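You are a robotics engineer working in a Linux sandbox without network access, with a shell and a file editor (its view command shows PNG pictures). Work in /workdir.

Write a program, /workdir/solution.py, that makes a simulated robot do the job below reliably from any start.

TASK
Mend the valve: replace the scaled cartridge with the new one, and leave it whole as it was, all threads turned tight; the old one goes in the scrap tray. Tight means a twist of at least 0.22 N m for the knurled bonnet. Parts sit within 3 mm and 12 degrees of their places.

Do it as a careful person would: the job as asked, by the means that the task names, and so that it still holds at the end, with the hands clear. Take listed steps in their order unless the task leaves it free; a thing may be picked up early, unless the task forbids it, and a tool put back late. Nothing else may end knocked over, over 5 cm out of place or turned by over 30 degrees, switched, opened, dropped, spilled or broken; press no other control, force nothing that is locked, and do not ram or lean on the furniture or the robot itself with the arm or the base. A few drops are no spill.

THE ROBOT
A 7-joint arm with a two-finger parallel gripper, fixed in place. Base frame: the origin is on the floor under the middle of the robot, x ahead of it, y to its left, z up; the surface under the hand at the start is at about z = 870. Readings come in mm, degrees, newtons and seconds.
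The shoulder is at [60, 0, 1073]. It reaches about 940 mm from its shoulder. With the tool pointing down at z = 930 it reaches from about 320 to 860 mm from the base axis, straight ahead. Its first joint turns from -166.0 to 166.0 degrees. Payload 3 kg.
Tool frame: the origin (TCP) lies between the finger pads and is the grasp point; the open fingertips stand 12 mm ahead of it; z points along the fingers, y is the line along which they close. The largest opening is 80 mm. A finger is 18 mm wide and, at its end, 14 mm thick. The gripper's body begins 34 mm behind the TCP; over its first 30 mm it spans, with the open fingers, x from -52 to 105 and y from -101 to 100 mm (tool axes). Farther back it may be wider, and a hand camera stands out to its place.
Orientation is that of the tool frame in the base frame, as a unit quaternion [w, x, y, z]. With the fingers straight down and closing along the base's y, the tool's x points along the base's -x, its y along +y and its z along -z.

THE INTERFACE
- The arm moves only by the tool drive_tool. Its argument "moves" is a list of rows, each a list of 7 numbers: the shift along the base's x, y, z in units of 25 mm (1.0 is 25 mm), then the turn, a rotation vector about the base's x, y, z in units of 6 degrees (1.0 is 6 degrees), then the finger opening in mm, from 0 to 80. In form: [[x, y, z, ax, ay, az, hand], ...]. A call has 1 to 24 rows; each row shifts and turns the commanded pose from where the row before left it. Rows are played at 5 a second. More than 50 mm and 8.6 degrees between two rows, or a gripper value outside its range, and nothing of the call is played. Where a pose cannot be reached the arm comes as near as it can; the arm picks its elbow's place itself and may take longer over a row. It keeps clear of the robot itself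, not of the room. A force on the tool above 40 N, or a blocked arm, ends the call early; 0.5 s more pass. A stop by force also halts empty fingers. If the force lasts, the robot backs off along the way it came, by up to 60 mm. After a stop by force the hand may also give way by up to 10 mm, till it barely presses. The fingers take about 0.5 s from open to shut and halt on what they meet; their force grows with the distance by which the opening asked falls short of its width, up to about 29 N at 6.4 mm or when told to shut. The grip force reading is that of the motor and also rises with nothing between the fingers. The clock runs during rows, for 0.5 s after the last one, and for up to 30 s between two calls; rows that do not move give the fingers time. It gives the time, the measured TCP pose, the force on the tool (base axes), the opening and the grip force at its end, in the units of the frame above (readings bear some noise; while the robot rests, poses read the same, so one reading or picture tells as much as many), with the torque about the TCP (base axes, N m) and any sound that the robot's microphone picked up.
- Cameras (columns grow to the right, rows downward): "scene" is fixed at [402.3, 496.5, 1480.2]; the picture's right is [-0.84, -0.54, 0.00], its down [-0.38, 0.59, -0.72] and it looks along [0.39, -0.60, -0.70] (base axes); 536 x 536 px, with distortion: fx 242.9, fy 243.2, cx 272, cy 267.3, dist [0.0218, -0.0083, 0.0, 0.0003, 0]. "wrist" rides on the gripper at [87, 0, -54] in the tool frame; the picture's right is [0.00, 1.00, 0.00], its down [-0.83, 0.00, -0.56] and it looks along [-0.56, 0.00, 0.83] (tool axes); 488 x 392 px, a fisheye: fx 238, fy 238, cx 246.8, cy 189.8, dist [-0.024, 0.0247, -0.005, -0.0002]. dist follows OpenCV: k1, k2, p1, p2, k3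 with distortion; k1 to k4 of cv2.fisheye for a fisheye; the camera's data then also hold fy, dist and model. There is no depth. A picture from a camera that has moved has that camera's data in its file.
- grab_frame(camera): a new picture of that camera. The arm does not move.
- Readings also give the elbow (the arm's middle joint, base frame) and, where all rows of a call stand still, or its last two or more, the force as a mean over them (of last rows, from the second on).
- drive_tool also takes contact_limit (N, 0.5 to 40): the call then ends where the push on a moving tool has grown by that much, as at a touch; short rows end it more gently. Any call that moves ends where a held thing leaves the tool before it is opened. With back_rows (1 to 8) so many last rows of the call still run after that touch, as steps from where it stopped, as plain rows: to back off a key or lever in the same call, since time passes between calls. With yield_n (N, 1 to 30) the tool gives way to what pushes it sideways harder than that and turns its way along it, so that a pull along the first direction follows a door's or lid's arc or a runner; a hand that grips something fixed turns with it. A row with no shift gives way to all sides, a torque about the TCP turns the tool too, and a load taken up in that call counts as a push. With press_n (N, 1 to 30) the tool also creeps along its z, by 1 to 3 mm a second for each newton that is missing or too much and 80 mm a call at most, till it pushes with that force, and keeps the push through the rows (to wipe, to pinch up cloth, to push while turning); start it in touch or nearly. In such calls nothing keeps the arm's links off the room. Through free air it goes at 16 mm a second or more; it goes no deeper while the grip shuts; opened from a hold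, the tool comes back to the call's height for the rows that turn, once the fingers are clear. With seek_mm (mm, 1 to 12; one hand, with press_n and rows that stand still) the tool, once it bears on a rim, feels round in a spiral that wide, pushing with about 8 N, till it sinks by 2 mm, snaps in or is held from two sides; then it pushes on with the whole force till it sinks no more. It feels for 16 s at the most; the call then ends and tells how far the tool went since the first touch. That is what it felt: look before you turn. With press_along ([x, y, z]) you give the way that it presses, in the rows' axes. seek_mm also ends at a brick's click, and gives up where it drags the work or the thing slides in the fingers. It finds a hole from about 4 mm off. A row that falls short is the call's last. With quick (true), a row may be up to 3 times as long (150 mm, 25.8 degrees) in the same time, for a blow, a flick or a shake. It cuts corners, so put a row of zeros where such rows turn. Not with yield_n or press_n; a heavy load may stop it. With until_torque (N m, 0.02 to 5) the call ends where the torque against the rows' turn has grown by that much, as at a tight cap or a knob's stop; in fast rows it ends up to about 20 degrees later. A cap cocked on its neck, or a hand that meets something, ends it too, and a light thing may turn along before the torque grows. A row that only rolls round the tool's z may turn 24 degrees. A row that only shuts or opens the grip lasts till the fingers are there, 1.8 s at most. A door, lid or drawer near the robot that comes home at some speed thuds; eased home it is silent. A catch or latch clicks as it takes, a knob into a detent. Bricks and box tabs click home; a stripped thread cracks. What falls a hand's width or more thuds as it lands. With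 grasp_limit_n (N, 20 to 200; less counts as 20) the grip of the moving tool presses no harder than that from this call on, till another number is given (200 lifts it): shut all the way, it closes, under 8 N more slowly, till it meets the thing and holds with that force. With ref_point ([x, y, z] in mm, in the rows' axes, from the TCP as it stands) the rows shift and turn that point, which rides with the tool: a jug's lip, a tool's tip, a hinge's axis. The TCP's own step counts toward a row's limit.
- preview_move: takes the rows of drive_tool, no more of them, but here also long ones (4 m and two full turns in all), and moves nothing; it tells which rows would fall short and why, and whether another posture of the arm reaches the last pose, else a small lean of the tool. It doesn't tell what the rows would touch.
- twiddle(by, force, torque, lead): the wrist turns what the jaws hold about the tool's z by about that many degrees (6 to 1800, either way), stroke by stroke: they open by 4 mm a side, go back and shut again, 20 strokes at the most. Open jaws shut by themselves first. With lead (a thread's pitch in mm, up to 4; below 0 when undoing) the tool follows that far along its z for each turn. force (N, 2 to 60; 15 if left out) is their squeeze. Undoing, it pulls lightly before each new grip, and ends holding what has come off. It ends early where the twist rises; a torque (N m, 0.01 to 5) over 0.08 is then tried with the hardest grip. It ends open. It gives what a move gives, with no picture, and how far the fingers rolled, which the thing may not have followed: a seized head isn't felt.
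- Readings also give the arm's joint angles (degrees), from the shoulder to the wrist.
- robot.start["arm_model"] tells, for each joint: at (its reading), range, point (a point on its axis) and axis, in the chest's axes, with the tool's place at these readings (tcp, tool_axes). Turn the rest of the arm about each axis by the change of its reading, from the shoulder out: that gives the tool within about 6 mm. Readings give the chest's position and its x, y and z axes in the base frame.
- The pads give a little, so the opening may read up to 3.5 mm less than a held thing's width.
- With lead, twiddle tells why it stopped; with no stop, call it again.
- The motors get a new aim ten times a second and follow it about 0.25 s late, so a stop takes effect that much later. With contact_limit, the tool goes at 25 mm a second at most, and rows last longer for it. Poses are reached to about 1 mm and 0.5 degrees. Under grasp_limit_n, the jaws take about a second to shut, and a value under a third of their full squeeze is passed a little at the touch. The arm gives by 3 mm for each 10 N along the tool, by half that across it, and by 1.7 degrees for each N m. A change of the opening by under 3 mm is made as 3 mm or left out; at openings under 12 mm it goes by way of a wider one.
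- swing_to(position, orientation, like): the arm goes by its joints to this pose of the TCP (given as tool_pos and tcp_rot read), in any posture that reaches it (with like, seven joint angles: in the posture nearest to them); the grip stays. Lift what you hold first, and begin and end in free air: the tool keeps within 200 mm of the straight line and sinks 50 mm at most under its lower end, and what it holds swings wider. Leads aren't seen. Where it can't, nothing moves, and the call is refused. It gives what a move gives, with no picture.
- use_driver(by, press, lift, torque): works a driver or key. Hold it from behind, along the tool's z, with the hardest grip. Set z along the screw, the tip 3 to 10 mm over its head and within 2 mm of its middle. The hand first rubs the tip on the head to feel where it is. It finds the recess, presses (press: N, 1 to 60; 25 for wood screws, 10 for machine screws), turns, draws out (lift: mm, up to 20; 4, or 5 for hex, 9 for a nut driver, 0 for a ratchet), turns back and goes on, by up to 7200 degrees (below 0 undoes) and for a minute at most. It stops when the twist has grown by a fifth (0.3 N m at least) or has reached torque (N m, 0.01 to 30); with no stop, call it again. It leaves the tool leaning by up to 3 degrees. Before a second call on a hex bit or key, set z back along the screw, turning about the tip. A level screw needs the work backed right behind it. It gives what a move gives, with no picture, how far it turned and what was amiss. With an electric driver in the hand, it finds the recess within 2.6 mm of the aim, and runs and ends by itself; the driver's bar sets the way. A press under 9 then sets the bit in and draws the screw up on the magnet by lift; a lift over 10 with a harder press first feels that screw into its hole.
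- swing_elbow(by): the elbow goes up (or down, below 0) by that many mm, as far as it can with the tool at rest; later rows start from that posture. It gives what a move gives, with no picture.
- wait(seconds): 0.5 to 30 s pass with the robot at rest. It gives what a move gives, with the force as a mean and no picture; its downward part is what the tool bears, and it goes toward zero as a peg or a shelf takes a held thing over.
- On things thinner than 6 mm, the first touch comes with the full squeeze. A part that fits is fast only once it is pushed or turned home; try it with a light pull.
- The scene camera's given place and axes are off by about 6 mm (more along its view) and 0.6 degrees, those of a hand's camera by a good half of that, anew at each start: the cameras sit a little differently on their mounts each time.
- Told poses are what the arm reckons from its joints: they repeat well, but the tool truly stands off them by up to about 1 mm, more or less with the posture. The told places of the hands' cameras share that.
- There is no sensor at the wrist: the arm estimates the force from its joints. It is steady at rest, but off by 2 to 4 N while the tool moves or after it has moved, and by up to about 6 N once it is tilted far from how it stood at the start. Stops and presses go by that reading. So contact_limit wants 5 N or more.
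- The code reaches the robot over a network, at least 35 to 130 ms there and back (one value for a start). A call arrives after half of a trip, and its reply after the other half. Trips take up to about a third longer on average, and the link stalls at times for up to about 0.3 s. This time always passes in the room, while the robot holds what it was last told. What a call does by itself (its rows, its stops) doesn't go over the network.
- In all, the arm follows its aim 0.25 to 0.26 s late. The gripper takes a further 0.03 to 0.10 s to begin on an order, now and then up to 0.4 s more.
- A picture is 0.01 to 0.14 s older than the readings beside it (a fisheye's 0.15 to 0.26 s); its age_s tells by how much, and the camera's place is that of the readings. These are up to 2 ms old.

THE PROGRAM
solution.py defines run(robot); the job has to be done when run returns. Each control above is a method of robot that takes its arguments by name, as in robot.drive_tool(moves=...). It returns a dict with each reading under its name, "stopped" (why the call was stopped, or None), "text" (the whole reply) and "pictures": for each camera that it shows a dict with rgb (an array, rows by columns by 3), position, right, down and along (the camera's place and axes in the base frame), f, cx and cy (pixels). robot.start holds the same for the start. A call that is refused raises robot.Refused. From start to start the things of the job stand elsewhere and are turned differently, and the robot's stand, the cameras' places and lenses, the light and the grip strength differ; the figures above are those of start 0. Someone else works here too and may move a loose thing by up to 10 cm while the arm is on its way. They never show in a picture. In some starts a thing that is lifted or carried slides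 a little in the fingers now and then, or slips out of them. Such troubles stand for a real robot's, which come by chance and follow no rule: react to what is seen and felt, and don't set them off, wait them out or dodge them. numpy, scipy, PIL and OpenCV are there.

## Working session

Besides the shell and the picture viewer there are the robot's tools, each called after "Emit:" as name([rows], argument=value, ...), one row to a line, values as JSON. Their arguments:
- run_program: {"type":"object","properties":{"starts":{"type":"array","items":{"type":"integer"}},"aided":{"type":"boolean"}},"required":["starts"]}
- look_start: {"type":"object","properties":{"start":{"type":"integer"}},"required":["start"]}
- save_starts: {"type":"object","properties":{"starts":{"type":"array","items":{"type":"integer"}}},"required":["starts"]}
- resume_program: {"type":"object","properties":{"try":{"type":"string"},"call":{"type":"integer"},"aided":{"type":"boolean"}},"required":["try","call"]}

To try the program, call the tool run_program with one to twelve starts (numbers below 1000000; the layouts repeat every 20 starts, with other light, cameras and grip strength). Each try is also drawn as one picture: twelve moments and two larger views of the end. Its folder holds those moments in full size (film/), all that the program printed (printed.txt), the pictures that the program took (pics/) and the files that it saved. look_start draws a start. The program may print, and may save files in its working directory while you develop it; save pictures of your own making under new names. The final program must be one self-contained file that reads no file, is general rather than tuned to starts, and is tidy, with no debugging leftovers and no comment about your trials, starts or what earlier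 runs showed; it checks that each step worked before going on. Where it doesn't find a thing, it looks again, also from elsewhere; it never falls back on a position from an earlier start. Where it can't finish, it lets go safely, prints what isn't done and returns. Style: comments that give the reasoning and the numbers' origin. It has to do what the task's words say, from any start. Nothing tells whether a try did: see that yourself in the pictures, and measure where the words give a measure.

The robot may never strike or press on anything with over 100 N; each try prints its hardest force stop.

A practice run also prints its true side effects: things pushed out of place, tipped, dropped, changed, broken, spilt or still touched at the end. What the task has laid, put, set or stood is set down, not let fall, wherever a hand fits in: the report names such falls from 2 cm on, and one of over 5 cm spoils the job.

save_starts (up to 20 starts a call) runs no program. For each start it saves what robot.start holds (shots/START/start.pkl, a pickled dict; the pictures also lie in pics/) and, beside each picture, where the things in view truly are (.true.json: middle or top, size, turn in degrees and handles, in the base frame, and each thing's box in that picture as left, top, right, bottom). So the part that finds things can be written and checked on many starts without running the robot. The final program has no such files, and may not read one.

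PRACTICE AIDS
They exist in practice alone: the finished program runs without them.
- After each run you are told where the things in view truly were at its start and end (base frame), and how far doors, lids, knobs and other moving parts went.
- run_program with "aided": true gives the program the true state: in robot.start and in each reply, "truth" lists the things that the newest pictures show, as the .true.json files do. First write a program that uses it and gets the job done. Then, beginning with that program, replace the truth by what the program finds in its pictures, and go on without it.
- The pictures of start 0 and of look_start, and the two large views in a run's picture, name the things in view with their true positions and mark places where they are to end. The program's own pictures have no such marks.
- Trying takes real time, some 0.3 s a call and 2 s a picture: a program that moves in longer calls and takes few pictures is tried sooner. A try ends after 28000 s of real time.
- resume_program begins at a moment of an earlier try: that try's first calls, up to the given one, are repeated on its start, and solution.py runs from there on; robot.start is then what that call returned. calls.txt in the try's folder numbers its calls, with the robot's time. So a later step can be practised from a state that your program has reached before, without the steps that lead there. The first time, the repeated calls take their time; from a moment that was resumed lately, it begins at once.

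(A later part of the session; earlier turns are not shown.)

Emit:
resume_program(try="008_start0", call=92, aided=true)

```text
start 0: the program ran to its end; ended at 370 s after 21 calls; force stops 0; side effects: wj bonnet is still touched; picture: runs/010_start0/film.png
truly, at the start (base frame, mm): new cartridge middle [543.0, 295.0, 900.0], turned -101.0 degrees; knurled bonnet middle [655.0, 175.0, 973.0], turned -90.0 degrees; scaled cartridge middle [654.0, 175.0, 972.0], turned -90.0 degrees; tray top [659.0, 311.0, 874.0], turned -108.0 degrees; stone sample middle [570.0, 19.0, 878.0], turned -96.0 degrees; shower valve middle [655.0, 175.0, 920.0], turned -90.0 degrees; stone sample middle [571.0, -112.0, 878.0], turned -90.0 degrees; flood light head middle [808.0, -145.0, 1023.0], turned to 0.0 degrees (shut 0.0, open 60.0)
truly, at the end (base frame, mm): new cartridge middle [652.0, 175.0, 972.0], turned -90.0 degrees; knurled bonnet middle [653.0, 175.0, 973.0], turned -10.0 degrees; scaled cartridge middle [658.0, 311.0, 904.0], turned -90.0 degrees; tray top [659.0, 311.0, 874.0], turned -108.0 degrees; shower valve middle [653.0, 175.0, 920.0], turned -90.0 degrees; scrap tray middle [659.0, 311.0, 881.0], turned -108.0 degrees; stone sample middle [570.0, 19.0, 878.0], turned -96.0 degrees; canvas drop cloth middle [767.0, 395.0, 891.0], its own corners [[745.0, 403.0, 872.0], [823.0, 271.0, 871.0], [761.0, 344.0, 928.0], [662.0, 531.0, 872.0]], 17% lying open; stone sample middle [571.0, -112.0, 878.0], turned -90.0 degrees; island cabinet drawer middle [681.0, 400.0, 740.0], slid to 0.0 (shut 0.0, open 400.0); flood light head middle [808.0, -145.0, 1023.0], turned to 0.0 degrees (shut 0.0, open 60.0); shower valve leaflet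 middle [973.0, 401.0, 1003.0], turned -92.0 degrees; flood light middle [858.0, -186.0, 955.0], turned -130.0 degrees; drawer cabinet drawer middle [681.0, -202.0, 740.0], slid to 0.0 (shut 0.0, open 400.0)
truly, parts that move: flood light head turns from 0 (shut) to 60 (open) degrees: 0 at the start, 0 to 0 on the way, 0 at the end; island cabinet drawer slides from 0 (shut) to 400 (open) mm: 0 at the start, 0 to 0 on the way, 0 at the end; drawer cabinet drawer slides from 0 (shut) to 400 (open) mm: 0 at the start, 0 to 0 on the way, 0 at the end
.7 83.6 [653.5, 175.2, 977.1] [-0.19, 0.75, -0.09] [-3.2, -2.2, 19.2] 50.8 [([653.0, 175.0, 973.0], -2.0), ([653.0, 175.0, 920.0], -90.0)] None 
349.1 82.0 [653.5, 175.2, 977.0] [-0.21, 0.66, 0.06] [-4.1, -0.6, 18.5] 50.8 [([653.0, 175.0, 973.0], -3.0), ([653.0, 175.0, 920.0], -90.0)] None 
350.6 80.0 [653.6, 175.4, 976.8] [-0.24, 0.57, 0.18] [-0.8, 1.9, 15.4] 50.8 [([653.0, 175.0, 973.0], -5.0), ([653.0, 175.0, 920.0], -90.0)] None 
352.1 77.3 [654.0, 176.5, 976.3] [-0.34, 0.43, -0.15] [-3.3, 1.2, 18.5] 50.4 [([653.0, 175.0, 973.0], -5.0), ([653.0, 175.0, 920.0], -90.0)] None 
353.5 75.3 [654.1, 177.0, 975.8] [-0.23, 0.56, -0.11] [0.1, 3.2, 17.2] 50.0 [([653.0, 175.0, 973.0], -5.0), ([653.0, 175.0, 920.0], -90.0)] None 
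355.0 74.1 [654.1, 177.0, 975.5] [-0.13, 0.06, 0.2] [-0.8, 2.6, 17.8] 50.0 [([653.0, 175.0, 973.0], -5.0), ([653.0, 175.0, 920.0], -90.0)] None 
356.4 72.5 [654.2, 177.0, 975.3] [-0.12, 0.66, 0.41] [-0.5, 2.1, 18.9] 50.0 [([654.0, 175.0, 973.0], -6.0), ([654.0, 175.0, 920.0], -90.0)] None 
357.9 70.3 [654.3, 177.6, 974.9] [-0.23, 0.28, 0.32] [-0.5, 2.2, 18.8] 50.4 [([654.0, 175.0, 973.0], -6.0), ([654.0, 175.0, 920.0], -90.0)] None 
359.3 68.1 [654.5, 177.7, 974.6] [-0.39, 0.05, 0.4] [0.0, 3.9, 16.6] 50.4 [([654.0, 175.0, 973.0], -7.0), ([654.0, 175.0, 920.0], -90.0)] None 
360.8 66.7 [654.5, 177.5, 974.4] [-0.05, 0.01, 0.82] [-2.6, 2.1, 17.8] 50.8 [([654.0, 175.0, 973.0], -8.0), ([654.0, 175.0, 920.0], -90.0)] None 
362.2 64.3 [655.2, 178.0, 973.9] [-0.19, -0.16, 0.44] [1.7, 3.8, 17.5] 50.8 [([654.0, 175.0, 973.0], -8.0), ([654.0, 175.0, 920.0], -90.0)] None 
363.7 62.5 [655.3, 178.0, 973.6] [-0.15, -0.22, 0.32] [3.1, 2.8, 16.9] 50.8 [([654.0, 175.0, 973.0], -9.0), ([654.0, 175.0, 920.0], -90.0)] None 
365.1 60.2 [655.4, 177.8, 973.4] [-0.02, 0.47, 0.33] [3.5, 3.1, 17.1] 51.1 [([654.0, 175.0, 973.0], -9.0), ([654.0, 175.0, 920.0], -90.0)] None 
366.6 58.2 [655.4, 177.6, 973.0] [-0.11, -0.15, 0.48] [1.8, 3.6, 16.9] 51.1 [([654.0, 175.0, 973.0], -9.0), ([654.0, 175.0, 920.0], -90.0)] None 
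368.0 56.3 [655.3, 177.3, 972.5] [-0.04, 0.48, 0.39] [3.3, 2.3, 17.8] 51.1 [([654.0, 175.0, 973.0], -9.0), ([654.0, 175.0, 920.0], -90.0)] None 
369.5 53.5 [655.8, 177.9, 971.9] [-0.09, 0.25, 0.13] [6.2, 3.6, 17.1] 50.8 [([653.0, 175.0, 973.0], -10.0), ([653.0, 175.0, 920.0], -90.0)] None 
snap x [('new cartridge', [652.0, 175.0, 972.0], -90.0, 0), ('knurled bonnet', [653.0, 175.0, 973.0], -10.0, 0), ('scaled cartridge', [658.0, 311.0, 904.0], -90.0, 0)]
```

```bash
cd /workdir; d=$(ls -d runs/* | tail -1); echo $d; head -8 $d/printed.txt | cut -c1-200
```

```text
runs/010_start0
340.7 89.2 [653.4, 174.8, 978.1] [-0.15, 0.23, -0.17] [0.0, -0.2, 1.5] 50.8 [([653.0, 175.0, 973.0], 2.0), ([653.0, 175.0, 920.0], -90.0)] None 
343.4 89.0 [653.4, 174.8, 977.8] [-0.22, 0.86, -0.14] [-2.4, -3.1, 19.2] 50.8 [([653.0, 175.0, 973.0], 2.0), ([653.0, 175.0, 920.0], -90.0)] None 
344.8 87.2 [653.4, 174.9, 977.7] [-0.15, 0.21, 0.02] [-1.4, -2.4, 16.0] 50.8 [([653.0, 175.0, 973.0], 1.0), ([653.0, 175.0, 920.0], -90.0)] None 
346.3 85.7 [653.4, 174.7, 977.5] [-0.11, -0.06, -0.04] [-1.6, -2.5, 14.9] 50.8 [([653.0, 175.0, 973.0], -1.0), ([653.0, 175.0, 920.0], -90.0)] None 
347.7 83.6 [653.5, 175.2, 977.1] [-0.19, 0.75, -0.09] [-3.2, -2.2, 19.2] 50.8 [([653.0, 175.0, 973.0], -2.0), ([653.0, 175.0, 920.0], -90.0)] None 
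349.1 82.0 [653.5, 175.2, 977.0] [-0.21, 0.66, 0.06] [-4.1, -0.6, 18.5] 50.8 [([653.0, 175.0, 973.0], -3.0), ([653.0, 175.0, 920.0], -90.0)] None 
350.6 80.0 [653.6, 175.4, 976.8] [-0.24, 0.57, 0.18] [-0.8, 1.9, 15.4] 50.8 [([653.0, 175.0, 973.0], -5.0), ([653.0, 175.0, 920.0], -90.0)] None 
352.1 77.3 [654.0, 176.5, 976.3] [-0.34, 0.43, -0.15] [-3.3, 1.2, 18.5] 50.4 [([653.0, 175.0, 973.0], -5.0), ([653.0, 175.0, 920.0], -90.0)] None 
```

```bash
cd /workdir; cat > aided.py <<'E'
import numpy as np, pickle
from scipy.spatial.transform import Rotation as Rot
DOWN=np.array([[-1.,0,0],[0,1,0],[0,0,-1]])
def Rz(a): return Rot.from_euler('z',a,degrees=True).as_matrix()
def qmat(q): return Rot.from_quat([q[1],q[2],q[3],q[0]]).as_matrix()
def wrap(a): return (a+180)%360-180
class Lost(Exception): pass
class Arm:
    def __init__(s,robot):
        s.r=robot; s.last=robot.start; s.hand=80.; s.n=0; s.T={}; s.note(robot.start); s.yaw=0.; s.sync(); s.holding=None; s.out=open('log.txt','w')
    def log(s,*a): print(*a,file=s.out); s.out.flush()
    def note(s,r):
        for x in r.get('truth',[]):
            old=s.T.get(x['name'])
            if old and 'centre' in x and x['name']!=getattr(s,'holding',None) and np.linalg.norm(np.subtract(old['centre'],x['centre']))>12 and x['name']!='stone sample':
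                print('MOVED',r.get('t'),x['name'],old['centre'],old.get('yaw'),'->',x['centre'],x.get('yaw'),x.get('tilt'),'tool',s.last['tool_pos'])
            s.T[x['name']]=x
    @property
    def p(s): return np.array(s.last['tool_pos'],float)
    @property
    def R(s): return qmat(s.last['tcp_rot'])
    def sync(s):
        R=s.R; s.cp=s.p; s.cR=R; s.yaw+=wrap(np.degrees(np.arctan2(-R[1,0],-R[0,0]))-s.yaw)
        az=np.degrees(np.arctan2(s.p[1],s.p[0])); guess=az-s.last['joint angles'][6]
        s.yaw=guess+wrap(s.yaw-guess)
    def call(s,name,**k):
        r=getattr(s.r,name)(**k); s.last=r; s.note(r)
        s.log(name,{a:b for a,b in k.items() if a!='moves'},' | '.join(l for l in r['text'].split('\n') if not l.startswith(('chest','elbow','joints allow','mean'))))
        if s.holding and s.holding in s.T:
            x=s.T[s.holding]; s.log('     in hand',np.round(s.R.T@(np.array(x['centre'])-s.p),1),x['yaw']-round(s.yaw),x['tilt'])
        return r
    def go(s,p=None,yaw=None,hand=None,step=40,astep=8,hold=0,**k):
        if hand is not None: s.hand=hand
        p=s.cp if p is None else np.array(p,float); yaw=s.yaw if yaw is None else yaw
        n=int(max(1,np.ceil(np.linalg.norm(p-s.cp)/step),np.ceil(abs(yaw-s.yaw)/astep)))
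        rows=[];R=s.cR
        for i in range(1,n+1):
            R2=Rz(s.yaw+(yaw-s.yaw)*i/n)@DOWN
            rows.append([*map(float,(p-s.cp)/n/25),*map(float,Rot.from_matrix(R2@R.T).as_rotvec(degrees=True)/6),s.hand]);R=R2
        rows+=[[0,0,0,0,0,0,s.hand]]*hold
        s.cp,s.cR,s.yaw=p,R,yaw
        for i in range(0,len(rows),24):
            r=s.call('drive_tool',moves=rows[i:i+24],**k)
            if r['stopped']: s.sync(); break
        else: s.log('     err',np.round(s.p-s.cp,1),np.round(Rot.from_matrix(s.R@s.cR.T).as_rotvec(degrees=True),2))
        if s.holding and r['grip_width']<4:
            print('LOST',s.holding,r['t'],r['tool_pos'],r['stopped']); s.call('wait',seconds=2); s.snap('lost'); print('  now',s.T[s.holding]); raise Lost()
        return r
    def snap(s,tag,cam='wrist'):
        r=s.r.grab_frame(camera=cam); s.note(r); s.n+=1
        pickle.dump(dict(pic=r['pictures'][cam],p=s.p,R=s.R,truth=dict(s.T),w=s.last['grip_width'],yaw=s.yaw),open(f'{s.n:02d}_{tag}.pkl','wb'))
        s.log('snap',s.n,tag)
    def at(s,n): return np.array(s.T[n]['centre'][:2])
def gap(xy,yaw,q):
    d=(Rz(yaw)@DOWN)[:2,:2].T@(q-xy)
    return np.hypot(max(-52-d[0],d[0]-105,0),max(abs(d[1])-101,0))
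def run(robot):
    a=Arm(robot)
    try: job(a)
    except Lost: a.holding=None; a.go([*a.p[:2],1100],hand=80); a.snap('after')
def job(a):
    B,O,N,V='knurled bonnet','scaled cartridge','new cartridge','shower valve'
    v=a.at(B)
    a.go([v[0]-30,v[1]+120,1180],0,hold=1); a.snap('s0')
    a.go([v[0]+40,v[1]-80,1150],0,hold=1); a.snap('s1'); v=a.at(B)
    for y in (0,90,180):
        a.go([*v,1040],y,hold=1); a.snap(f'cal{y}')
    a.go([*v,1040],90,hold=1); v=a.at(B)
    a.go([*v,976],90,hand=70,step=15,hold=1); a.snap('pre')
    a.go(hand=0,hold=2); print('grip',a.last['grip_width'],a.last['grasp_force'])
    a.go(hold=6,press_n=12); a.sync()
    for i in range(5):
        a.go(yaw=a.yaw+5,astep=2.5,press_n=12); a.sync(); a.log('   ',a.T[B]['yaw'],a.T[V]['yaw'])
    print('loosened',a.T[B]['yaw'],a.T[V]['yaw'])
    r=a.call('twiddle',by=-1800,force=25,lead=-2); a.sync(); print('undo',r['t'],r['fingers rolled'],r['stopped'],a.T[V]['centre'],a.T[V]['yaw'])
    a.holding=B; v=a.at(V)
    a.go([*v,1030],step=10)
    P=v+[45,-120]
    a.go([*P,1030],90,hold=1); a.snap('bheld')
    a.go([*P,905],90); a.go([*P,880],step=4,contact_limit=6)
    a.holding=None; a.go(hand=70,hold=1); a.go([*P,1040])
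    a.go([*v,1040],0,hand=30,hold=1); a.snap('open'); v=a.at(V); vy=a.T[V]['yaw']+90
    a.go([*v,998],vy,step=15); a.go(hand=0,hold=1); a.holding=O
    a.go([*v,1036],step=10,hold=1); a.snap('oheld')
    t=np.array(a.T['tray']['top'][:2])
    ys=[0,30,60,90,-30,120,150,180,-60]; y=max(ys,key=lambda y:min(gap(t,y,v),45))
    a.go([*t,1030],y,hold=1); a.snap('tray'); t=np.array(a.T['tray']['top'][:2])
    a.go([*t,945]); a.go([*t,920],step=4,contact_limit=6)
    a.holding=None; a.go(hand=30,hold=1); a.go([*t,1030],hold=1); a.snap('scrapped')
    n=a.at(N); a.go([*n,1030],0,hold=1); a.snap('n0'); n=a.at(N); d=a.T[N]['yaw']+90
    az=np.degrees(np.arctan2(n[1],n[0]))
    c=[(min(gap(n,wrap(d+k-az-45)+az+45,v),45),-abs(k-45),wrap(d+k-az-45)+az+45,k) for k in (0,90,180) if abs(wrap(d+k-az-45))<145]
    g,_,y,k=max(c); print('pick',c)
    if g<26: print('too tight'); return
    a.go([*n,1030],y); a.go([*n,965],y,hold=1); a.snap('n1'); n=a.at(N)
    a.go([*n,925.5],step=12); a.go(hand=0,hold=1); a.holding=N
    a.go([*n,1036]); a.go([*v,1036],vy+k,hold=1); a.snap('nheld'); v=a.at(V); vy=a.T[V]['yaw']+90
    a.go([*v,1029],vy+k,step=4); a.go([*v,990],step=2,contact_limit=6); print('inserted',a.p,a.T[N])
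    a.holding=None; a.go(hand=30,hold=1); a.go([*v,1040],hold=1); a.snap('nin')
    a.go([*P,1030],90,hand=70); a.go([*P,950],hold=1); a.snap('bpark'); P=a.at(B)
    a.go([*P,888],step=15); a.go(hand=0,hold=1); a.holding=B
    a.go([*P,1030]); a.go([*v,1030],hold=1); a.snap('bheld2'); v=a.at(V)
    a.go([*v,1015],step=5);a.go([*v,975],step=2,contact_limit=6); print('bonnet on',a.p,a.T[B])
    a.holding=None
    r=a.call('twiddle',by=1800,force=15,lead=2); a.sync(); print('do',r['t'],r['fingers rolled'],r['stopped'],a.T[B]['centre'],a.T[B]['yaw'],a.T[V]['centre'],a.T[V]['yaw'])
    a.snap('seated')
    a.go(hand=0,hold=2); a.go(hold=6,press_n=12); a.sync()
    for i in range(6):
        a.go(yaw=a.yaw-3,astep=1.5,press_n=12); a.sync(); print('   ',round(a.yaw,1),a.last['moment'][2],a.T[B]['yaw'],a.T[V]['yaw'],end='')
    a.go(hand=70,hold=1); a.go([*v,1040],hold=1); a.snap('end')
E
cp aided.py solution.py
```

```text
(no output)
```

Emit:
run_program(starts=[1,2,3,4], aided=true)

```text
start 1: the program ran to its end; ended at 127 s after 38 calls; force stops 1, the hardest at 40 N; side effects: wj valve was pushed out of place; picture: runs/011_start1/film.png
truly, at the start (base frame, mm): new cartridge middle [628.0, 366.0, 900.0], turned -61.0 degrees; knurled bonnet middle [605.0, 175.0, 973.0], turned -90.0 degrees; scaled cartridge middle [604.0, 175.0, 972.0], turned -90.0 degrees; tray top [504.0, 424.0, 874.0], turned -82.0 degrees; stone sample middle [520.0, 20.0, 878.0], turned -96.0 degrees; stone sample middle [521.0, -112.0, 878.0], turned -90.0 degrees; shower valve middle [605.0, 175.0, 920.0], turned -90.0 degrees; flood light head middle [758.0, -144.0, 1023.0], turned to 0.0 degrees (shut 0.0, open 60.0)
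truly, at the end (base frame, mm): new cartridge middle [628.0, 366.0, 900.0], turned -61.0 degrees; knurled bonnet middle [657.0, 45.0, 987.0], turned 62.0 degrees; scaled cartridge middle [658.0, 46.0, 981.0], turned 141.0 degrees; tray top [504.0, 424.0, 874.0], turned -82.0 degrees; shower valve middle [652.0, 45.0, 929.0], turned 140.0 degrees; flood light head middle [758.0, -144.0, 1023.0], turned to 0.0 degrees (shut 0.0, open 60.0); stone sample middle [520.0, 20.0, 878.0], turned -96.0 degrees; stone sample middle [521.0, -112.0, 878.0], turned -90.0 degrees; flood light middle [808.0, -186.0, 955.0], turned -130.0 degrees; canvas drop cloth middle [717.0, 395.0, 891.0], its own corners [[694.0, 403.0, 872.0], [772.0, 271.0, 871.0], [711.0, 345.0, 928.0], [612.0, 531.0, 872.0]], 17% lying open; drawer cabinet drawer middle [631.0, -202.0, 740.0], slid to 0.0 (shut 0.0, open 400.0)
truly, parts that move: flood light head turns from 0 (shut) to 60 (open) degrees: 0 at the start, 0 to 0 on the way, 0 at the end; island cabinet drawer slides from 0 (shut) to 400 (open) mm: 0 at the start, 0 to 0 on the way, 0 at the end; drawer cabinet drawer slides from 0 (shut) to 400 (open) mm: 0 at the start, 0 to 0 on the way, 0 at the end; flood light switch turns from 0 (shut) to 50 (open) degrees: -0 at the start, -0 to -0 on the way, -0 at the end
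grip 50.8 24.8
loosened -65.0 -90.0
undo 99.5 -1000.0 None [605.0, 175.0, 920.0] -90.0
MOVED 101.2 scaled cartridge [603.0, 175.0, 972.0] -90.0 -> [604.0, 175.0, 1020.0] -90.0 0 tool [605.1, 174.5, 1030.5]
MOVED 101.2 shower valve [605.0, 175.0, 920.0] -90.0 -> [605.0, 175.0, 967.0] -90.0 0 tool [605.1, 174.5, 1030.5]
MOVED 105.2 scaled cartridge [604.0, 175.0, 1020.0] -90.0 -> [651.0, 55.0, 1020.0] 143.0 0 tool [650.3, 54.3, 1030.5]
MOVED 105.2 shower valve [605.0, 175.0, 967.0] -90.0 -> [650.0, 54.0, 967.0] 143.0 0 tool [650.3, 54.3, 1030.5]
MOVED 106.5 scaled cartridge [651.0, 55.0, 1020.0] 143.0 -> [654.0, 51.0, 982.0] 140.0 5 tool [653.4, 53.2, 981.7]
MOVED 106.5 shower valve [650.0, 54.0, 967.0] 143.0 -> [649.0, 49.0, 930.0] 141.0 5 tool [653.4, 53.2, 981.7]
MOVED 118.8 knurled bonnet [656.0, 46.0, 988.0] 88.0 -> [671.0, 25.0, 987.0] 76.0 17 tool [642.8, 70.5, 1006.7]
MOVED 118.8 scaled cartridge [656.0, 47.0, 981.0] 140.0 -> [671.0, 27.0, 981.0] 139.0 17 tool [642.8, 70.5, 1006.7]
MOVED 118.8 shower valve [651.0, 46.0, 929.0] 139.0 -> [658.0, 36.0, 931.0] 139.0 17 tool [642.8, 70.5, 1006.7]
MOVED 120.5 knurled bonnet [671.0, 25.0, 987.0] 76.0 -> [689.0, 9.0, 987.0] 56.0 29 tool [651.3, 48.6, 1003.9]
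MOVED 120.5 scaled cartridge [671.0, 27.0, 981.0] 139.0 -> [688.0, 12.0, 981.0] 139.0 29 tool [651.3, 48.6, 1003.9]
MOVED 120.5 shower valve [658.0, 36.0, 931.0] 139.0 -> [668.0, 28.0, 935.0] 139.0 29 tool [651.3, 48.6, 1003.9]
MOVED 121.7 knurled bonnet [689.0, 9.0, 987.0] 56.0 -> [677.0, 20.0, 987.0] 58.0 21 tool [650.3, 49.0, 1000.3]
MOVED 121.7 scaled cartridge [688.0, 12.0, 981.0] 139.0 -> [676.0, 22.0, 981.0] 139.0 21 tool [650.3, 49.0, 1000.3]
MOVED 123.2 knurled bonnet [677.0, 20.0, 987.0] 58.0 -> [657.0, 45.0, 987.0] 62.0 5 tool [651.4, 48.0, 1037.1]
MOVED 123.2 shower valve [661.0, 34.0, 933.0] 139.0 -> [652.0, 45.0, 929.0] 140.0 5 tool [651.4, 48.0, 1037.1]
LOST scaled cartridge 123.2 [651.4, 48.0, 1037.1] None
  now {'name': 'scaled cartridge', 'centre': [658.0, 46.0, 981.0], 'size': [35.0, 38.0, 61.0], 'yaw': 141.0, 'tilt': 5, 'foot_top_z': [949.0, 1014.0]}

start 2: the program ran to its end; ended at 117 s after 38 calls; force stops 1, the hardest at 49 N; side effects: wj valve was pushed out of place; picture: runs/011_start2/film.png
truly, at the start (base frame, mm): new cartridge middle [530.0, 326.0, 900.0], turned 5.0 degrees; knurled bonnet middle [605.0, 225.0, 973.0], turned -90.0 degrees; scaled cartridge middle [604.0, 225.0, 972.0], turned -90.0 degrees; tray top [508.0, 466.0, 874.0], turned -84.0 degrees
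truly, at the end (base frame, mm): new cartridge middle [530.0, 326.0, 900.0], turned 5.0 degrees; knurled bonnet middle [664.0, 86.0, 984.0], turned -102.0 degrees; scaled cartridge middle [664.0, 87.0, 979.0], turned 153.0 degrees; tray top [508.0, 466.0, 874.0], turned -84.0 degrees; shower valve middle [654.0, 90.0, 928.0], turned 155.0 degrees; flood light head middle [758.0, -95.0, 1023.0], turned to 0.0 degrees (shut 0.0, open 60.0); stone sample middle [520.0, 69.0, 878.0], turned -96.0 degrees; stone sample middle [521.0, -62.0, 878.0], turned -90.0 degrees; flood light middle [808.0, -136.0, 955.0], turned -130.0 degrees; canvas drop cloth middle [717.0, 445.0, 891.0], its own corners [[695.0, 453.0, 872.0], [773.0, 321.0, 871.0], [711.0, 394.0, 928.0], [612.0, 581.0, 872.0]], 17% lying open; drawer cabinet drawer middle [631.0, -152.0, 740.0], slid to 0.0 (shut 0.0, open 400.0); shower valve leaflet middle [938.0, 405.0, 1003.0], turned -93.0 degrees
truly, parts that move: flood light head turns from 0 (shut) to 60 (open) degrees: 0 at the start, 0 to 0 on the way, 0 at the end; island cabinet drawer slides from 0 (shut) to 400 (open) mm: 0 at the start, 0 to 0 on the way, 0 at the end; drawer cabinet drawer slides from 0 (shut) to 400 (open) mm: 0 at the start, 0 to 0 on the way, 0 at the end; flood light switch turns from 0 (shut) to 50 (open) degrees: -0 at the start, -0 to -0 on the way, -0 at the end
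grip 50.7 38.4
loosened -65.0 -90.0
undo 88.8 -810.0 None [604.0, 225.0, 920.0] -90.0
MOVED 90.4 scaled cartridge [602.0, 225.0, 972.0] -90.0 -> [602.0, 225.0, 1021.0] -90.0 0 tool [604.2, 224.6, 1029.7]
MOVED 90.4 shower valve [604.0, 225.0, 920.0] -90.0 -> [603.0, 225.0, 969.0] -90.0 0 tool [604.2, 224.6, 1029.7]
MOVED 94.4 scaled cartridge [602.0, 225.0, 1021.0] -90.0 -> [649.0, 106.0, 1021.0] 153.0 0 tool [649.3, 104.4, 1029.5]
MOVED 94.4 shower valve [603.0, 225.0, 969.0] -90.0 -> [648.0, 104.0, 968.0] 153.0 0 tool [649.3, 104.4, 1029.5]
MOVED 95.9 scaled cartridge [649.0, 106.0, 1021.0] 153.0 -> [654.0, 106.0, 981.0] 152.0 4 tool [654.2, 104.3, 981.1]
MOVED 95.9 shower valve [648.0, 105.0, 969.0] 153.0 -> [651.0, 101.0, 929.0] 153.0 4 tool [654.2, 104.3, 981.1]
MOVED 99.0 knurled bonnet [646.0, 103.0, 987.0] -94.0 -> [659.0, 90.0, 985.0] -95.0 12 tool [648.3, 104.6, 1040.1]
MOVED 99.0 scaled cartridge [647.0, 104.0, 982.0] 153.0 -> [659.0, 91.0, 980.0] 151.0 12 tool [648.3, 104.6, 1040.1]
MOVED 110.2 knurled bonnet [665.0, 86.0, 986.0] -98.0 -> [695.0, 70.0, 985.0] -106.0 33 tool [646.6, 95.7, 1000.8]
MOVED 110.2 scaled cartridge [665.0, 87.0, 980.0] 151.0 -> [694.0, 72.0, 980.0] 151.0 33 tool [646.6, 95.7, 1000.8]
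MOVED 110.2 shower valve [651.0, 93.0, 930.0] 152.0 -> [668.0, 84.0, 936.0] 152.0 33 tool [646.6, 95.7, 1000.8]
MOVED 111.4 knurled bonnet [695.0, 70.0, 985.0] -106.0 -> [681.0, 77.0, 986.0] -105.0 24 tool [645.2, 95.8, 998.3]
MOVED 111.4 scaled cartridge [694.0, 72.0, 980.0] 151.0 -> [680.0, 79.0, 981.0] 151.0 24 tool [645.2, 95.8, 998.3]
MOVED 113.0 knurled bonnet [681.0, 77.0, 986.0] -105.0 -> [664.0, 86.0, 984.0] -102.0 11 tool [646.4, 94.3, 1035.0]
LOST scaled cartridge 113.0 [646.4, 94.3, 1035.0] None
  now {'name': 'scaled cartridge', 'centre': [664.0, 87.0, 979.0], 'size': [35.0, 38.0, 61.0], 'yaw': 153.0, 'tilt': 11, 'foot_top_z': [946.0, 1012.0]}

start 3: the program ran to its end; ended at 117 s after 38 calls; force stops 1, the hardest at 40 N; side effects: wj valve was pushed out of place; picture: runs/011_start3/film.png
truly, at the start (base frame, mm): new cartridge middle [475.0, 367.0, 900.0], turned 118.0 degrees; knurled bonnet middle [605.0, 225.0, 973.0], turned -90.0 degrees; scaled cartridge middle [604.0, 225.0, 972.0], turned -90.0 degrees; tray top [502.0, 505.0, 874.0], turned -84.0 degrees; stone sample middle [520.0, 69.0, 878.0], turned -96.0 degrees; shower valve middle [605.0, 225.0, 920.0], turned -90.0 degrees; stone sample middle [521.0, -62.0, 878.0], turned -90.0 degrees
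truly, at the end (base frame, mm): new cartridge middle [475.0, 367.0, 900.0], turned 118.0 degrees; knurled bonnet middle [691.0, 90.0, 986.0], turned -72.0 degrees; scaled cartridge middle [692.0, 90.0, 981.0], turned 121.0 degrees; tray top [502.0, 505.0, 874.0], turned -84.0 degrees; shower valve middle [687.0, 90.0, 928.0], turned 120.0 degrees; flood light head middle [758.0, -95.0, 1023.0], turned to 0.0 degrees (shut 0.0, open 60.0); stone sample middle [520.0, 69.0, 878.0], turned -96.0 degrees; stone sample middle [521.0, -62.0, 878.0], turned -90.0 degrees; flood light middle [808.0, -136.0, 955.0], turned -130.0 degrees; battery pack middle [857.0, -178.0, 924.0], turned -130.0 degrees; flood light switch middle [797.0, -219.0, 915.0], turned to -0.0 degrees (shut 0.0, open 50.0); canvas drop cloth middle [717.0, 445.0, 891.0], its own corners [[695.0, 453.0, 872.0], [773.0, 321.0, 871.0], [711.0, 394.0, 928.0], [612.0, 581.0, 872.0]], 17% lying open; cup hinge middle [520.0, -39.0, 725.0], turned 13.0 degrees; shower valve leaflet middle [927.0, 409.0, 1003.0], turned -88.0 degrees; drawer cabinet drawer middle [631.0, -152.0, 740.0], slid to 0.0 (shut 0.0, open 400.0)
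truly, parts that move: flood light head turns from 0 (shut) to 60 (open) degrees: 0 at the start, 0 to 0 on the way, 0 at the end; island cabinet drawer slides from 0 (shut) to 400 (open) mm: 0 at the start, 0 to 0 on the way, 0 at the end; drawer cabinet drawer slides from 0 (shut) to 400 (open) mm: 0 at the start, 0 to 0 on the way, 0 at the end; flood light switch turns from 0 (shut) to 50 (open) degrees: -0 at the start, -0 to -0 on the way, -0 at the end
grip 50.8 26.4
loosened -65.0 -90.0
undo 89.7 -850.0 None [603.0, 225.0, 920.0] -90.0
MOVED 91.3 scaled cartridge [602.0, 225.0, 972.0] -90.0 -> [602.0, 224.0, 1020.0] -90.0 0 tool [602.9, 224.3, 1029.8]
MOVED 91.3 shower valve [603.0, 225.0, 920.0] -90.0 -> [603.0, 224.0, 968.0] -90.0 0 tool [602.9, 224.3, 1029.8]
MOVED 96.0 scaled cartridge [602.0, 224.0, 1020.0] -90.0 -> [650.0, 105.0, 1020.0] 117.0 1 tool [648.9, 105.1, 1029.3]
MOVED 96.0 shower valve [603.0, 224.0, 968.0] -90.0 -> [648.0, 104.0, 967.0] 117.0 1 tool [648.9, 105.1, 1029.3]
MOVED 97.4 scaled cartridge [650.0, 105.0, 1020.0] 117.0 -> [654.0, 104.0, 982.0] 117.0 5 tool [653.2, 104.4, 983.1]
MOVED 97.4 shower valve [648.0, 104.0, 967.0] 117.0 -> [649.0, 104.0, 930.0] 117.0 5 tool [653.2, 104.4, 983.1]
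MOVED 109.5 knurled bonnet [653.0, 104.0, 988.0] -87.0 -> [681.0, 91.0, 987.0] -75.0 4 tool [642.2, 114.0, 1002.7]
MOVED 109.5 scaled cartridge [654.0, 105.0, 982.0] 118.0 -> [682.0, 91.0, 981.0] 120.0 4 tool [642.2, 114.0, 1002.7]
MOVED 109.5 shower valve [648.0, 105.0, 930.0] 118.0 -> [676.0, 91.0, 929.0] 120.0 4 tool [642.2, 114.0, 1002.7]
LOST scaled cartridge 113.3 [645.8, 105.0, 1035.8] None
  now {'name': 'scaled cartridge', 'centre': [692.0, 90.0, 981.0], 'size': [35.0, 38.0, 61.0], 'yaw': 121.0, 'tilt': 4, 'foot_top_z': [948.0, 1013.0]}

start 4: the program ran to its end; ended at 115 s after 38 calls; force stops 1, the hardest at 40 N; side effects: wj valve was pushed out of place; picture: runs/011_start4/film.png
truly, at the start (base frame, mm): new cartridge middle [609.0, 330.0, 900.0], turned -98.0 degrees; knurled bonnet middle [655.0, 225.0, 973.0], turned -90.0 degrees; scaled cartridge middle [654.0, 225.0, 972.0], turned -90.0 degrees; tray top [545.0, 438.0, 874.0], turned -91.0 degrees; shower valve middle [655.0, 225.0, 920.0], turned -90.0 degrees; scrap tray middle [545.0, 438.0, 881.0], turned -91.0 degrees; stone sample middle [570.0, 69.0, 878.0], turned -96.0 degrees
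truly, at the end (base frame, mm): new cartridge middle [609.0, 330.0, 900.0], turned -98.0 degrees; knurled bonnet middle [740.0, 89.0, 986.0], turned -65.0 degrees; scaled cartridge middle [741.0, 89.0, 981.0], turned 116.0 degrees; tray top [545.0, 438.0, 874.0], turned -91.0 degrees; shower valve middle [736.0, 89.0, 928.0], turned 116.0 degrees; flood light head middle [808.0, -95.0, 1023.0], turned to 0.0 degrees (shut 0.0, open 60.0); stone sample middle [570.0, 69.0, 878.0], turned -96.0 degrees; stone sample middle [571.0, -62.0, 878.0], turned -90.0 degrees; flood light middle [858.0, -136.0, 955.0], turned -130.0 degrees; canvas drop cloth middle [767.0, 445.0, 891.0], its own corners [[745.0, 453.0, 872.0], [823.0, 321.0, 871.0], [761.0, 394.0, 928.0], [662.0, 581.0, 872.0]], 17% lying open; scrap tray middle [545.0, 438.0, 881.0], turned -91.0 degrees; drawer cabinet drawer middle [681.0, -152.0, 740.0], slid to 0.0 (shut 0.0, open 400.0)
truly, parts that move: flood light head turns from 0 (shut) to 60 (open) degrees: 0 at the start, 0 to 0 on the way, 0 at the end; island cabinet drawer slides from 0 (shut) to 400 (open) mm: 0 at the start, 0 to 0 on the way, 0 at the end; drawer cabinet drawer slides from 0 (shut) to 400 (open) mm: 0 at the start, 0 to 0 on the way, 0 at the end; flood light switch turns from 0 (shut) to 50 (open) degrees: -0 at the start, -0 to -0 on the way, -0 at the end
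grip 50.8 25.0
loosened -65.0 -90.0
undo 88.4 -850.0 None [654.0, 225.0, 920.0] -90.0
MOVED 90.0 scaled cartridge [653.0, 225.0, 972.0] -90.0 -> [653.0, 225.0, 1022.0] -90.0 1 tool [654.5, 224.8, 1030.2]
MOVED 90.0 shower valve [654.0, 225.0, 920.0] -90.0 -> [654.0, 225.0, 969.0] -90.0 1 tool [654.5, 224.8, 1030.2]
MOVED 94.7 scaled cartridge [653.0, 225.0, 1022.0] -90.0 -> [699.0, 106.0, 1021.0] 114.0 1 tool [698.6, 105.5, 1029.3]
MOVED 94.7 shower valve [654.0, 225.0, 969.0] -90.0 -> [698.0, 105.0, 968.0] 114.0 1 tool [698.6, 105.5, 1029.3]
MOVED 96.0 scaled cartridge [699.0, 106.0, 1021.0] 114.0 -> [703.0, 105.0, 982.0] 114.0 5 tool [702.7, 104.9, 983.1]
MOVED 96.0 shower valve [698.0, 105.0, 968.0] 114.0 -> [698.0, 104.0, 930.0] 114.0 5 tool [702.7, 104.9, 983.1]
MOVED 107.4 knurled bonnet [703.0, 104.0, 988.0] -88.0 -> [729.0, 90.0, 987.0] -74.0 4 tool [693.0, 113.1, 1004.0]
MOVED 107.4 scaled cartridge [703.0, 105.0, 982.0] 114.0 -> [730.0, 91.0, 981.0] 116.0 4 tool [693.0, 113.1, 1004.0]
MOVED 107.4 shower valve [698.0, 104.0, 930.0] 114.0 -> [725.0, 90.0, 929.0] 116.0 4 tool [693.0, 113.1, 1004.0]
LOST scaled cartridge 111.2 [697.0, 103.8, 1036.7] None
  now {'name': 'scaled cartridge', 'centre': [741.0, 89.0, 981.0], 'size': [35.0, 38.0, 61.0], 'yaw': 116.0, 'tilt': 4, 'foot_top_z': [949.0, 1013.0]}
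```

```bash
cd /workdir; sed 's/tcp_rot: [^|]*| //; s/| grasp_force[^|]*//' runs/011_start1/log.txt | cut -c1-250 | head -48
```

```text
drive_tool {} t: 2.8 | tool_pos: [575.0, 294.3, 1180.1] | ft_force: [-1.3, -0.6, 0.6] | moment: [0.03, -0.12, 0.05] | grip_width: 80.0 | joint angles: [9.5, 5.9, 21.4, 95.6, -2.2, 78.9, 31.2]
     err [ 0.  -0.7  0.1] [ 0.   -0.11  0.11]
snap 1 s0
drive_tool {} t: 4.9 | tool_pos: [645.0, 93.7, 1150.3] | ft_force: [-0.1, -1.1, 0.7] | moment: [0.07, 0.09, -0.03] | grip_width: 80.0 | joint angles: [-1.6, 5.5, 11.3, 100.0, -1.1, 74.5, 9.8]
     err [ 0.  -1.3  0.3] [ 0.   -0.11  0.11]
snap 2 s1
drive_tool {} t: 6.5 | tool_pos: [605.0, 174.3, 1040.6] | ft_force: [-0.2, 0.0, 1.3] | moment: [-0.03, -0.03, 0.02] | grip_width: 80.0 | joint angles: [3.3, 6.0, 14.9, 115.9, -1.9, 58.2, 19.0]
     err [ 0.  -0.7  0.6] [ 0.   -0.11  0.11]
snap 3 cal0
drive_tool {} t: 9.8 | tool_pos: [605.1, 174.6, 1040.7] | ft_force: [-0.1, -2.1, 1.7] | moment: [0.16, 0.01, 0.0] | grip_width: 80.0 | joint angles: [-0.3, 6.2, 18.6, 115.7, -2.4, 58.5, -70.7]
     err [ 0.1 -0.4  0.7] [-0.16  0.    0.16]
snap 4 cal90
drive_tool {} t: 13.0 | tool_pos: [605.2, 174.1, 1040.3] | ft_force: [-0.9, -2.7, 0.8] | moment: [0.32, -0.04, 0.05] | grip_width: 80.0 | joint angles: [-4.2, 6.3, 22.6, 115.9, -3.1, 58.2, -160.3]
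     err [ 0.2 -0.9  0.3] [-0.23 -0.23  0.23]
snap 5 cal180
drive_tool {} t: 16.2 | tool_pos: [605.1, 174.2, 1040.3] | ft_force: [-0.8, -1.9, 1.6] | moment: [0.22, -0.04, -0.07] | grip_width: 80.0 | joint angles: [0.4, 6.2, 17.8, 115.8, -2.2, 58.4, -70.7]
     err [ 0.1 -0.8  0.3] [0.   0.16 0.  ]
drive_tool {} t: 18.0 | tool_pos: [605.2, 175.1, 976.3] | ft_force: [-0.9, -1.5, 1.4] | moment: [0.14, -0.13, 0.16] | grip_width: 69.9 | joint angles: [0.9, 11.0, 17.4, 119.8, -4.2, 49.9, -69.3]
     err [0.2 0.1 0.3] [0.   0.16 0.  ]
snap 6 pre
drive_tool {} t: 19.4 | tool_pos: [605.5, 174.7, 976.6] | ft_force: [0.8, -0.4, 2.0] | moment: [0.09, 0.55, 0.1] | grip_width: 50.8 | joint angles: [0.9, 10.9, 17.4, 119.8, -4.2, 49.8, -69.4]
     err [ 0.5 -0.3  0.6] [0.   0.   0.08]
drive_tool {'press_n': 12} t: 21.4 | tool_pos: [605.5, 174.7, 976.5] | ft_force: [-2.3, -1.3, 10.6] | moment: [0.09, 0.29, 0.14] | grip_width: 50.8 | joint angles: [0.9, 11.0, 17.4, 119.8, -4.2, 49.7, -69.3]
     err [ 0.5 -0.3  0.5] [ 0.08 -0.08  0.16]
drive_tool {'press_n': 12} t: 22.3 | tool_pos: [605.5, 174.8, 976.4] | ft_force: [-2.3, -1.9, 13.0] | moment: [-0.06, 0.42, 0.05] | grip_width: 50.8 | joint angles: [0.5, 11.0, 17.8, 119.9, -4.3, 49.6, -74.2]
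     err [ 0.   0.1 -0.1] [ 0.08 -0.08 -0.22]
    -85.0 -90.0
drive_tool {'press_n': 12} t: 23.3 | tool_pos: [605.5, 174.8, 976.4] | ft_force: [-3.2, -0.6, 10.2] | moment: [0.15, -0.45, 0.18] | grip_width: 50.8 | joint angles: [0.1, 11.0, 18.2, 119.8, -4.5, 49.7, -79.1]
     err [0. 0. 0.] [ 0.01 -0.16  0.2 ]
    -80.0 -90.0
drive_tool {'press_n': 12} t: 24.2 | tool_pos: [605.6, 174.8, 976.4] | ft_force: [-1.7, 0.0, 10.1] | moment: [0.17, -0.49, -0.03] | grip_width: 50.8 | joint angles: [-0.3, 11.1, 18.7, 119.8, -4.8, 49.8, -83.7]
     err [0.1 0.  0. ] [-0.07 -0.09 -0.35]
    -75.0 -90.0
drive_tool {'press_n': 12} t: 25.2 | tool_pos: [605.6, 174.8, 976.4] | ft_force: [-0.9, 1.0, 9.5] | moment: [0.14, -0.38, 0.13] | grip_width: 50.8 | joint angles: [-0.8, 11.1, 19.2, 119.7, -5.0, 49.8, -88.8]
     err [0. 0. 0.] [-0.16 -0.03  0.32]
    -70.0 -90.0
drive_tool {'press_n': 12} t: 26.1 | tool_pos: [605.6, 174.8, 976.4] | ft_force: [-3.3, -2.1, 12.1] | moment: [0.25, -0.34, 0.12] | grip_width: 50.8 | joint angles: [-1.2, 11.2, 19.6, 119.7, -5.0, 49.9, -93.5]
     err [0. 0. 0.] [-0.16 -0.04 -0.36]
    -65.0 -90.0
twiddle {'by': -1800, 'force': 25, 'lead': -2} t: 99.5 | tool_pos: [605.0, 174.9, 982.1] | ft_force: [-1.1, -0.3, 0.1] | moment: [-0.11, -0.07, 0.0] | grip_width: 64.9 | joint angles: [-8.0, 11.0, 26.7, 119.6, -6.8, 50.6, -192.9] | fingers rolled: -1
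drive_tool {} t: 101.2 | tool_pos: [605.1, 174.5, 1030.5] | ft_force: [-0.6, -1.9, -14.3] | moment: [0.11, 0.04, -0.14] | grip_width: 50.8 | joint angles: [-8.7, 7.3, 27.2, 116.5, -3.8, 57.3, -195.1]
     in hand [ 0.2 -0.5  4.5] -359.0 0
     err [ 0.1 -0.5  0.5] [0.07 0.14 0.14]
drive_tool {} t: 105.2 | tool_pos: [650.3, 54.3, 1030.5] | ft_force: [-0.7, 0.1, -13.0] | moment: [0.01, 0.08, -0.03] | grip_width: 50.8 | joint angles: [-7.7, 10.0, 13.5, 112.1, -2.5, 58.2, -83.2]
     in hand [0.3 0.3 4.5] 0.0 0
     err [ 0.3 -0.7  0.5] [0.24 0.08 0.16]
snap 7 bheld
drive_tool {} t: 106.5 | tool_pos: [653.4, 53.2, 981.7] | ft_force: [-2.4, -1.1, -1.2] | moment: [-0.02, 0.43, 0.08] | grip_width: 51.4 | joint angles: [-7.4, 14.4, 13.1, 113.7, -3.7, 53.1, -82.7] | stops so far: 1, the hardest at 40 N | stopped in r
```

```bash
cd /workdir; python3 - <<'E'
s=open('aided.py').read()
s=s.replace("""    r=a.call('twiddle',by=-1800,force=25,lead=-2); a.sync(); print('undo',r['t'],r['fingers rolled'],r['stopped'],a.T[V]['centre'],a.T[V]['yaw'])
    a.holding=B; v=a.at(V)
""","""    for i in range(4):
        r=a.call('twiddle',by=-1800,force=25,lead=-2); a.sync(); print('undo',r['t'],r['fingers rolled'],r['stopped'],a.T[V]['centre'],a.T[V]['yaw'])
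        if r['stopped']: break
    a.holding=B; v=a.at(V)
    r=a.go([*v,a.p[2]+5],step=3,hold=2)
    if r['mean force'][2]<-7: print('still on'); return
""")
s=s.replace("""    r=a.call('twiddle',by=1800,force=15,lead=2); a.sync(); print('do',r['t'],r['fingers rolled'],r['stopped'],a.T[B]['centre'],a.T[B]['yaw'],a.T[V]['centre'],a.T[V]['yaw'])
""","""    for i in range(4):
        r=a.call('twiddle',by=1800,force=15,lead=2); a.sync(); print('do',r['t'],r['fingers rolled'],r['stopped'],a.T[B]['centre'],a.T[B]['yaw'],a.T[V]['centre'],a.T[V]['yaw'])
        if r['stopped']: break
""")
open('aided.py','w').write(s)
E
cp aided.py solution.py
```

```text
(no output)
```

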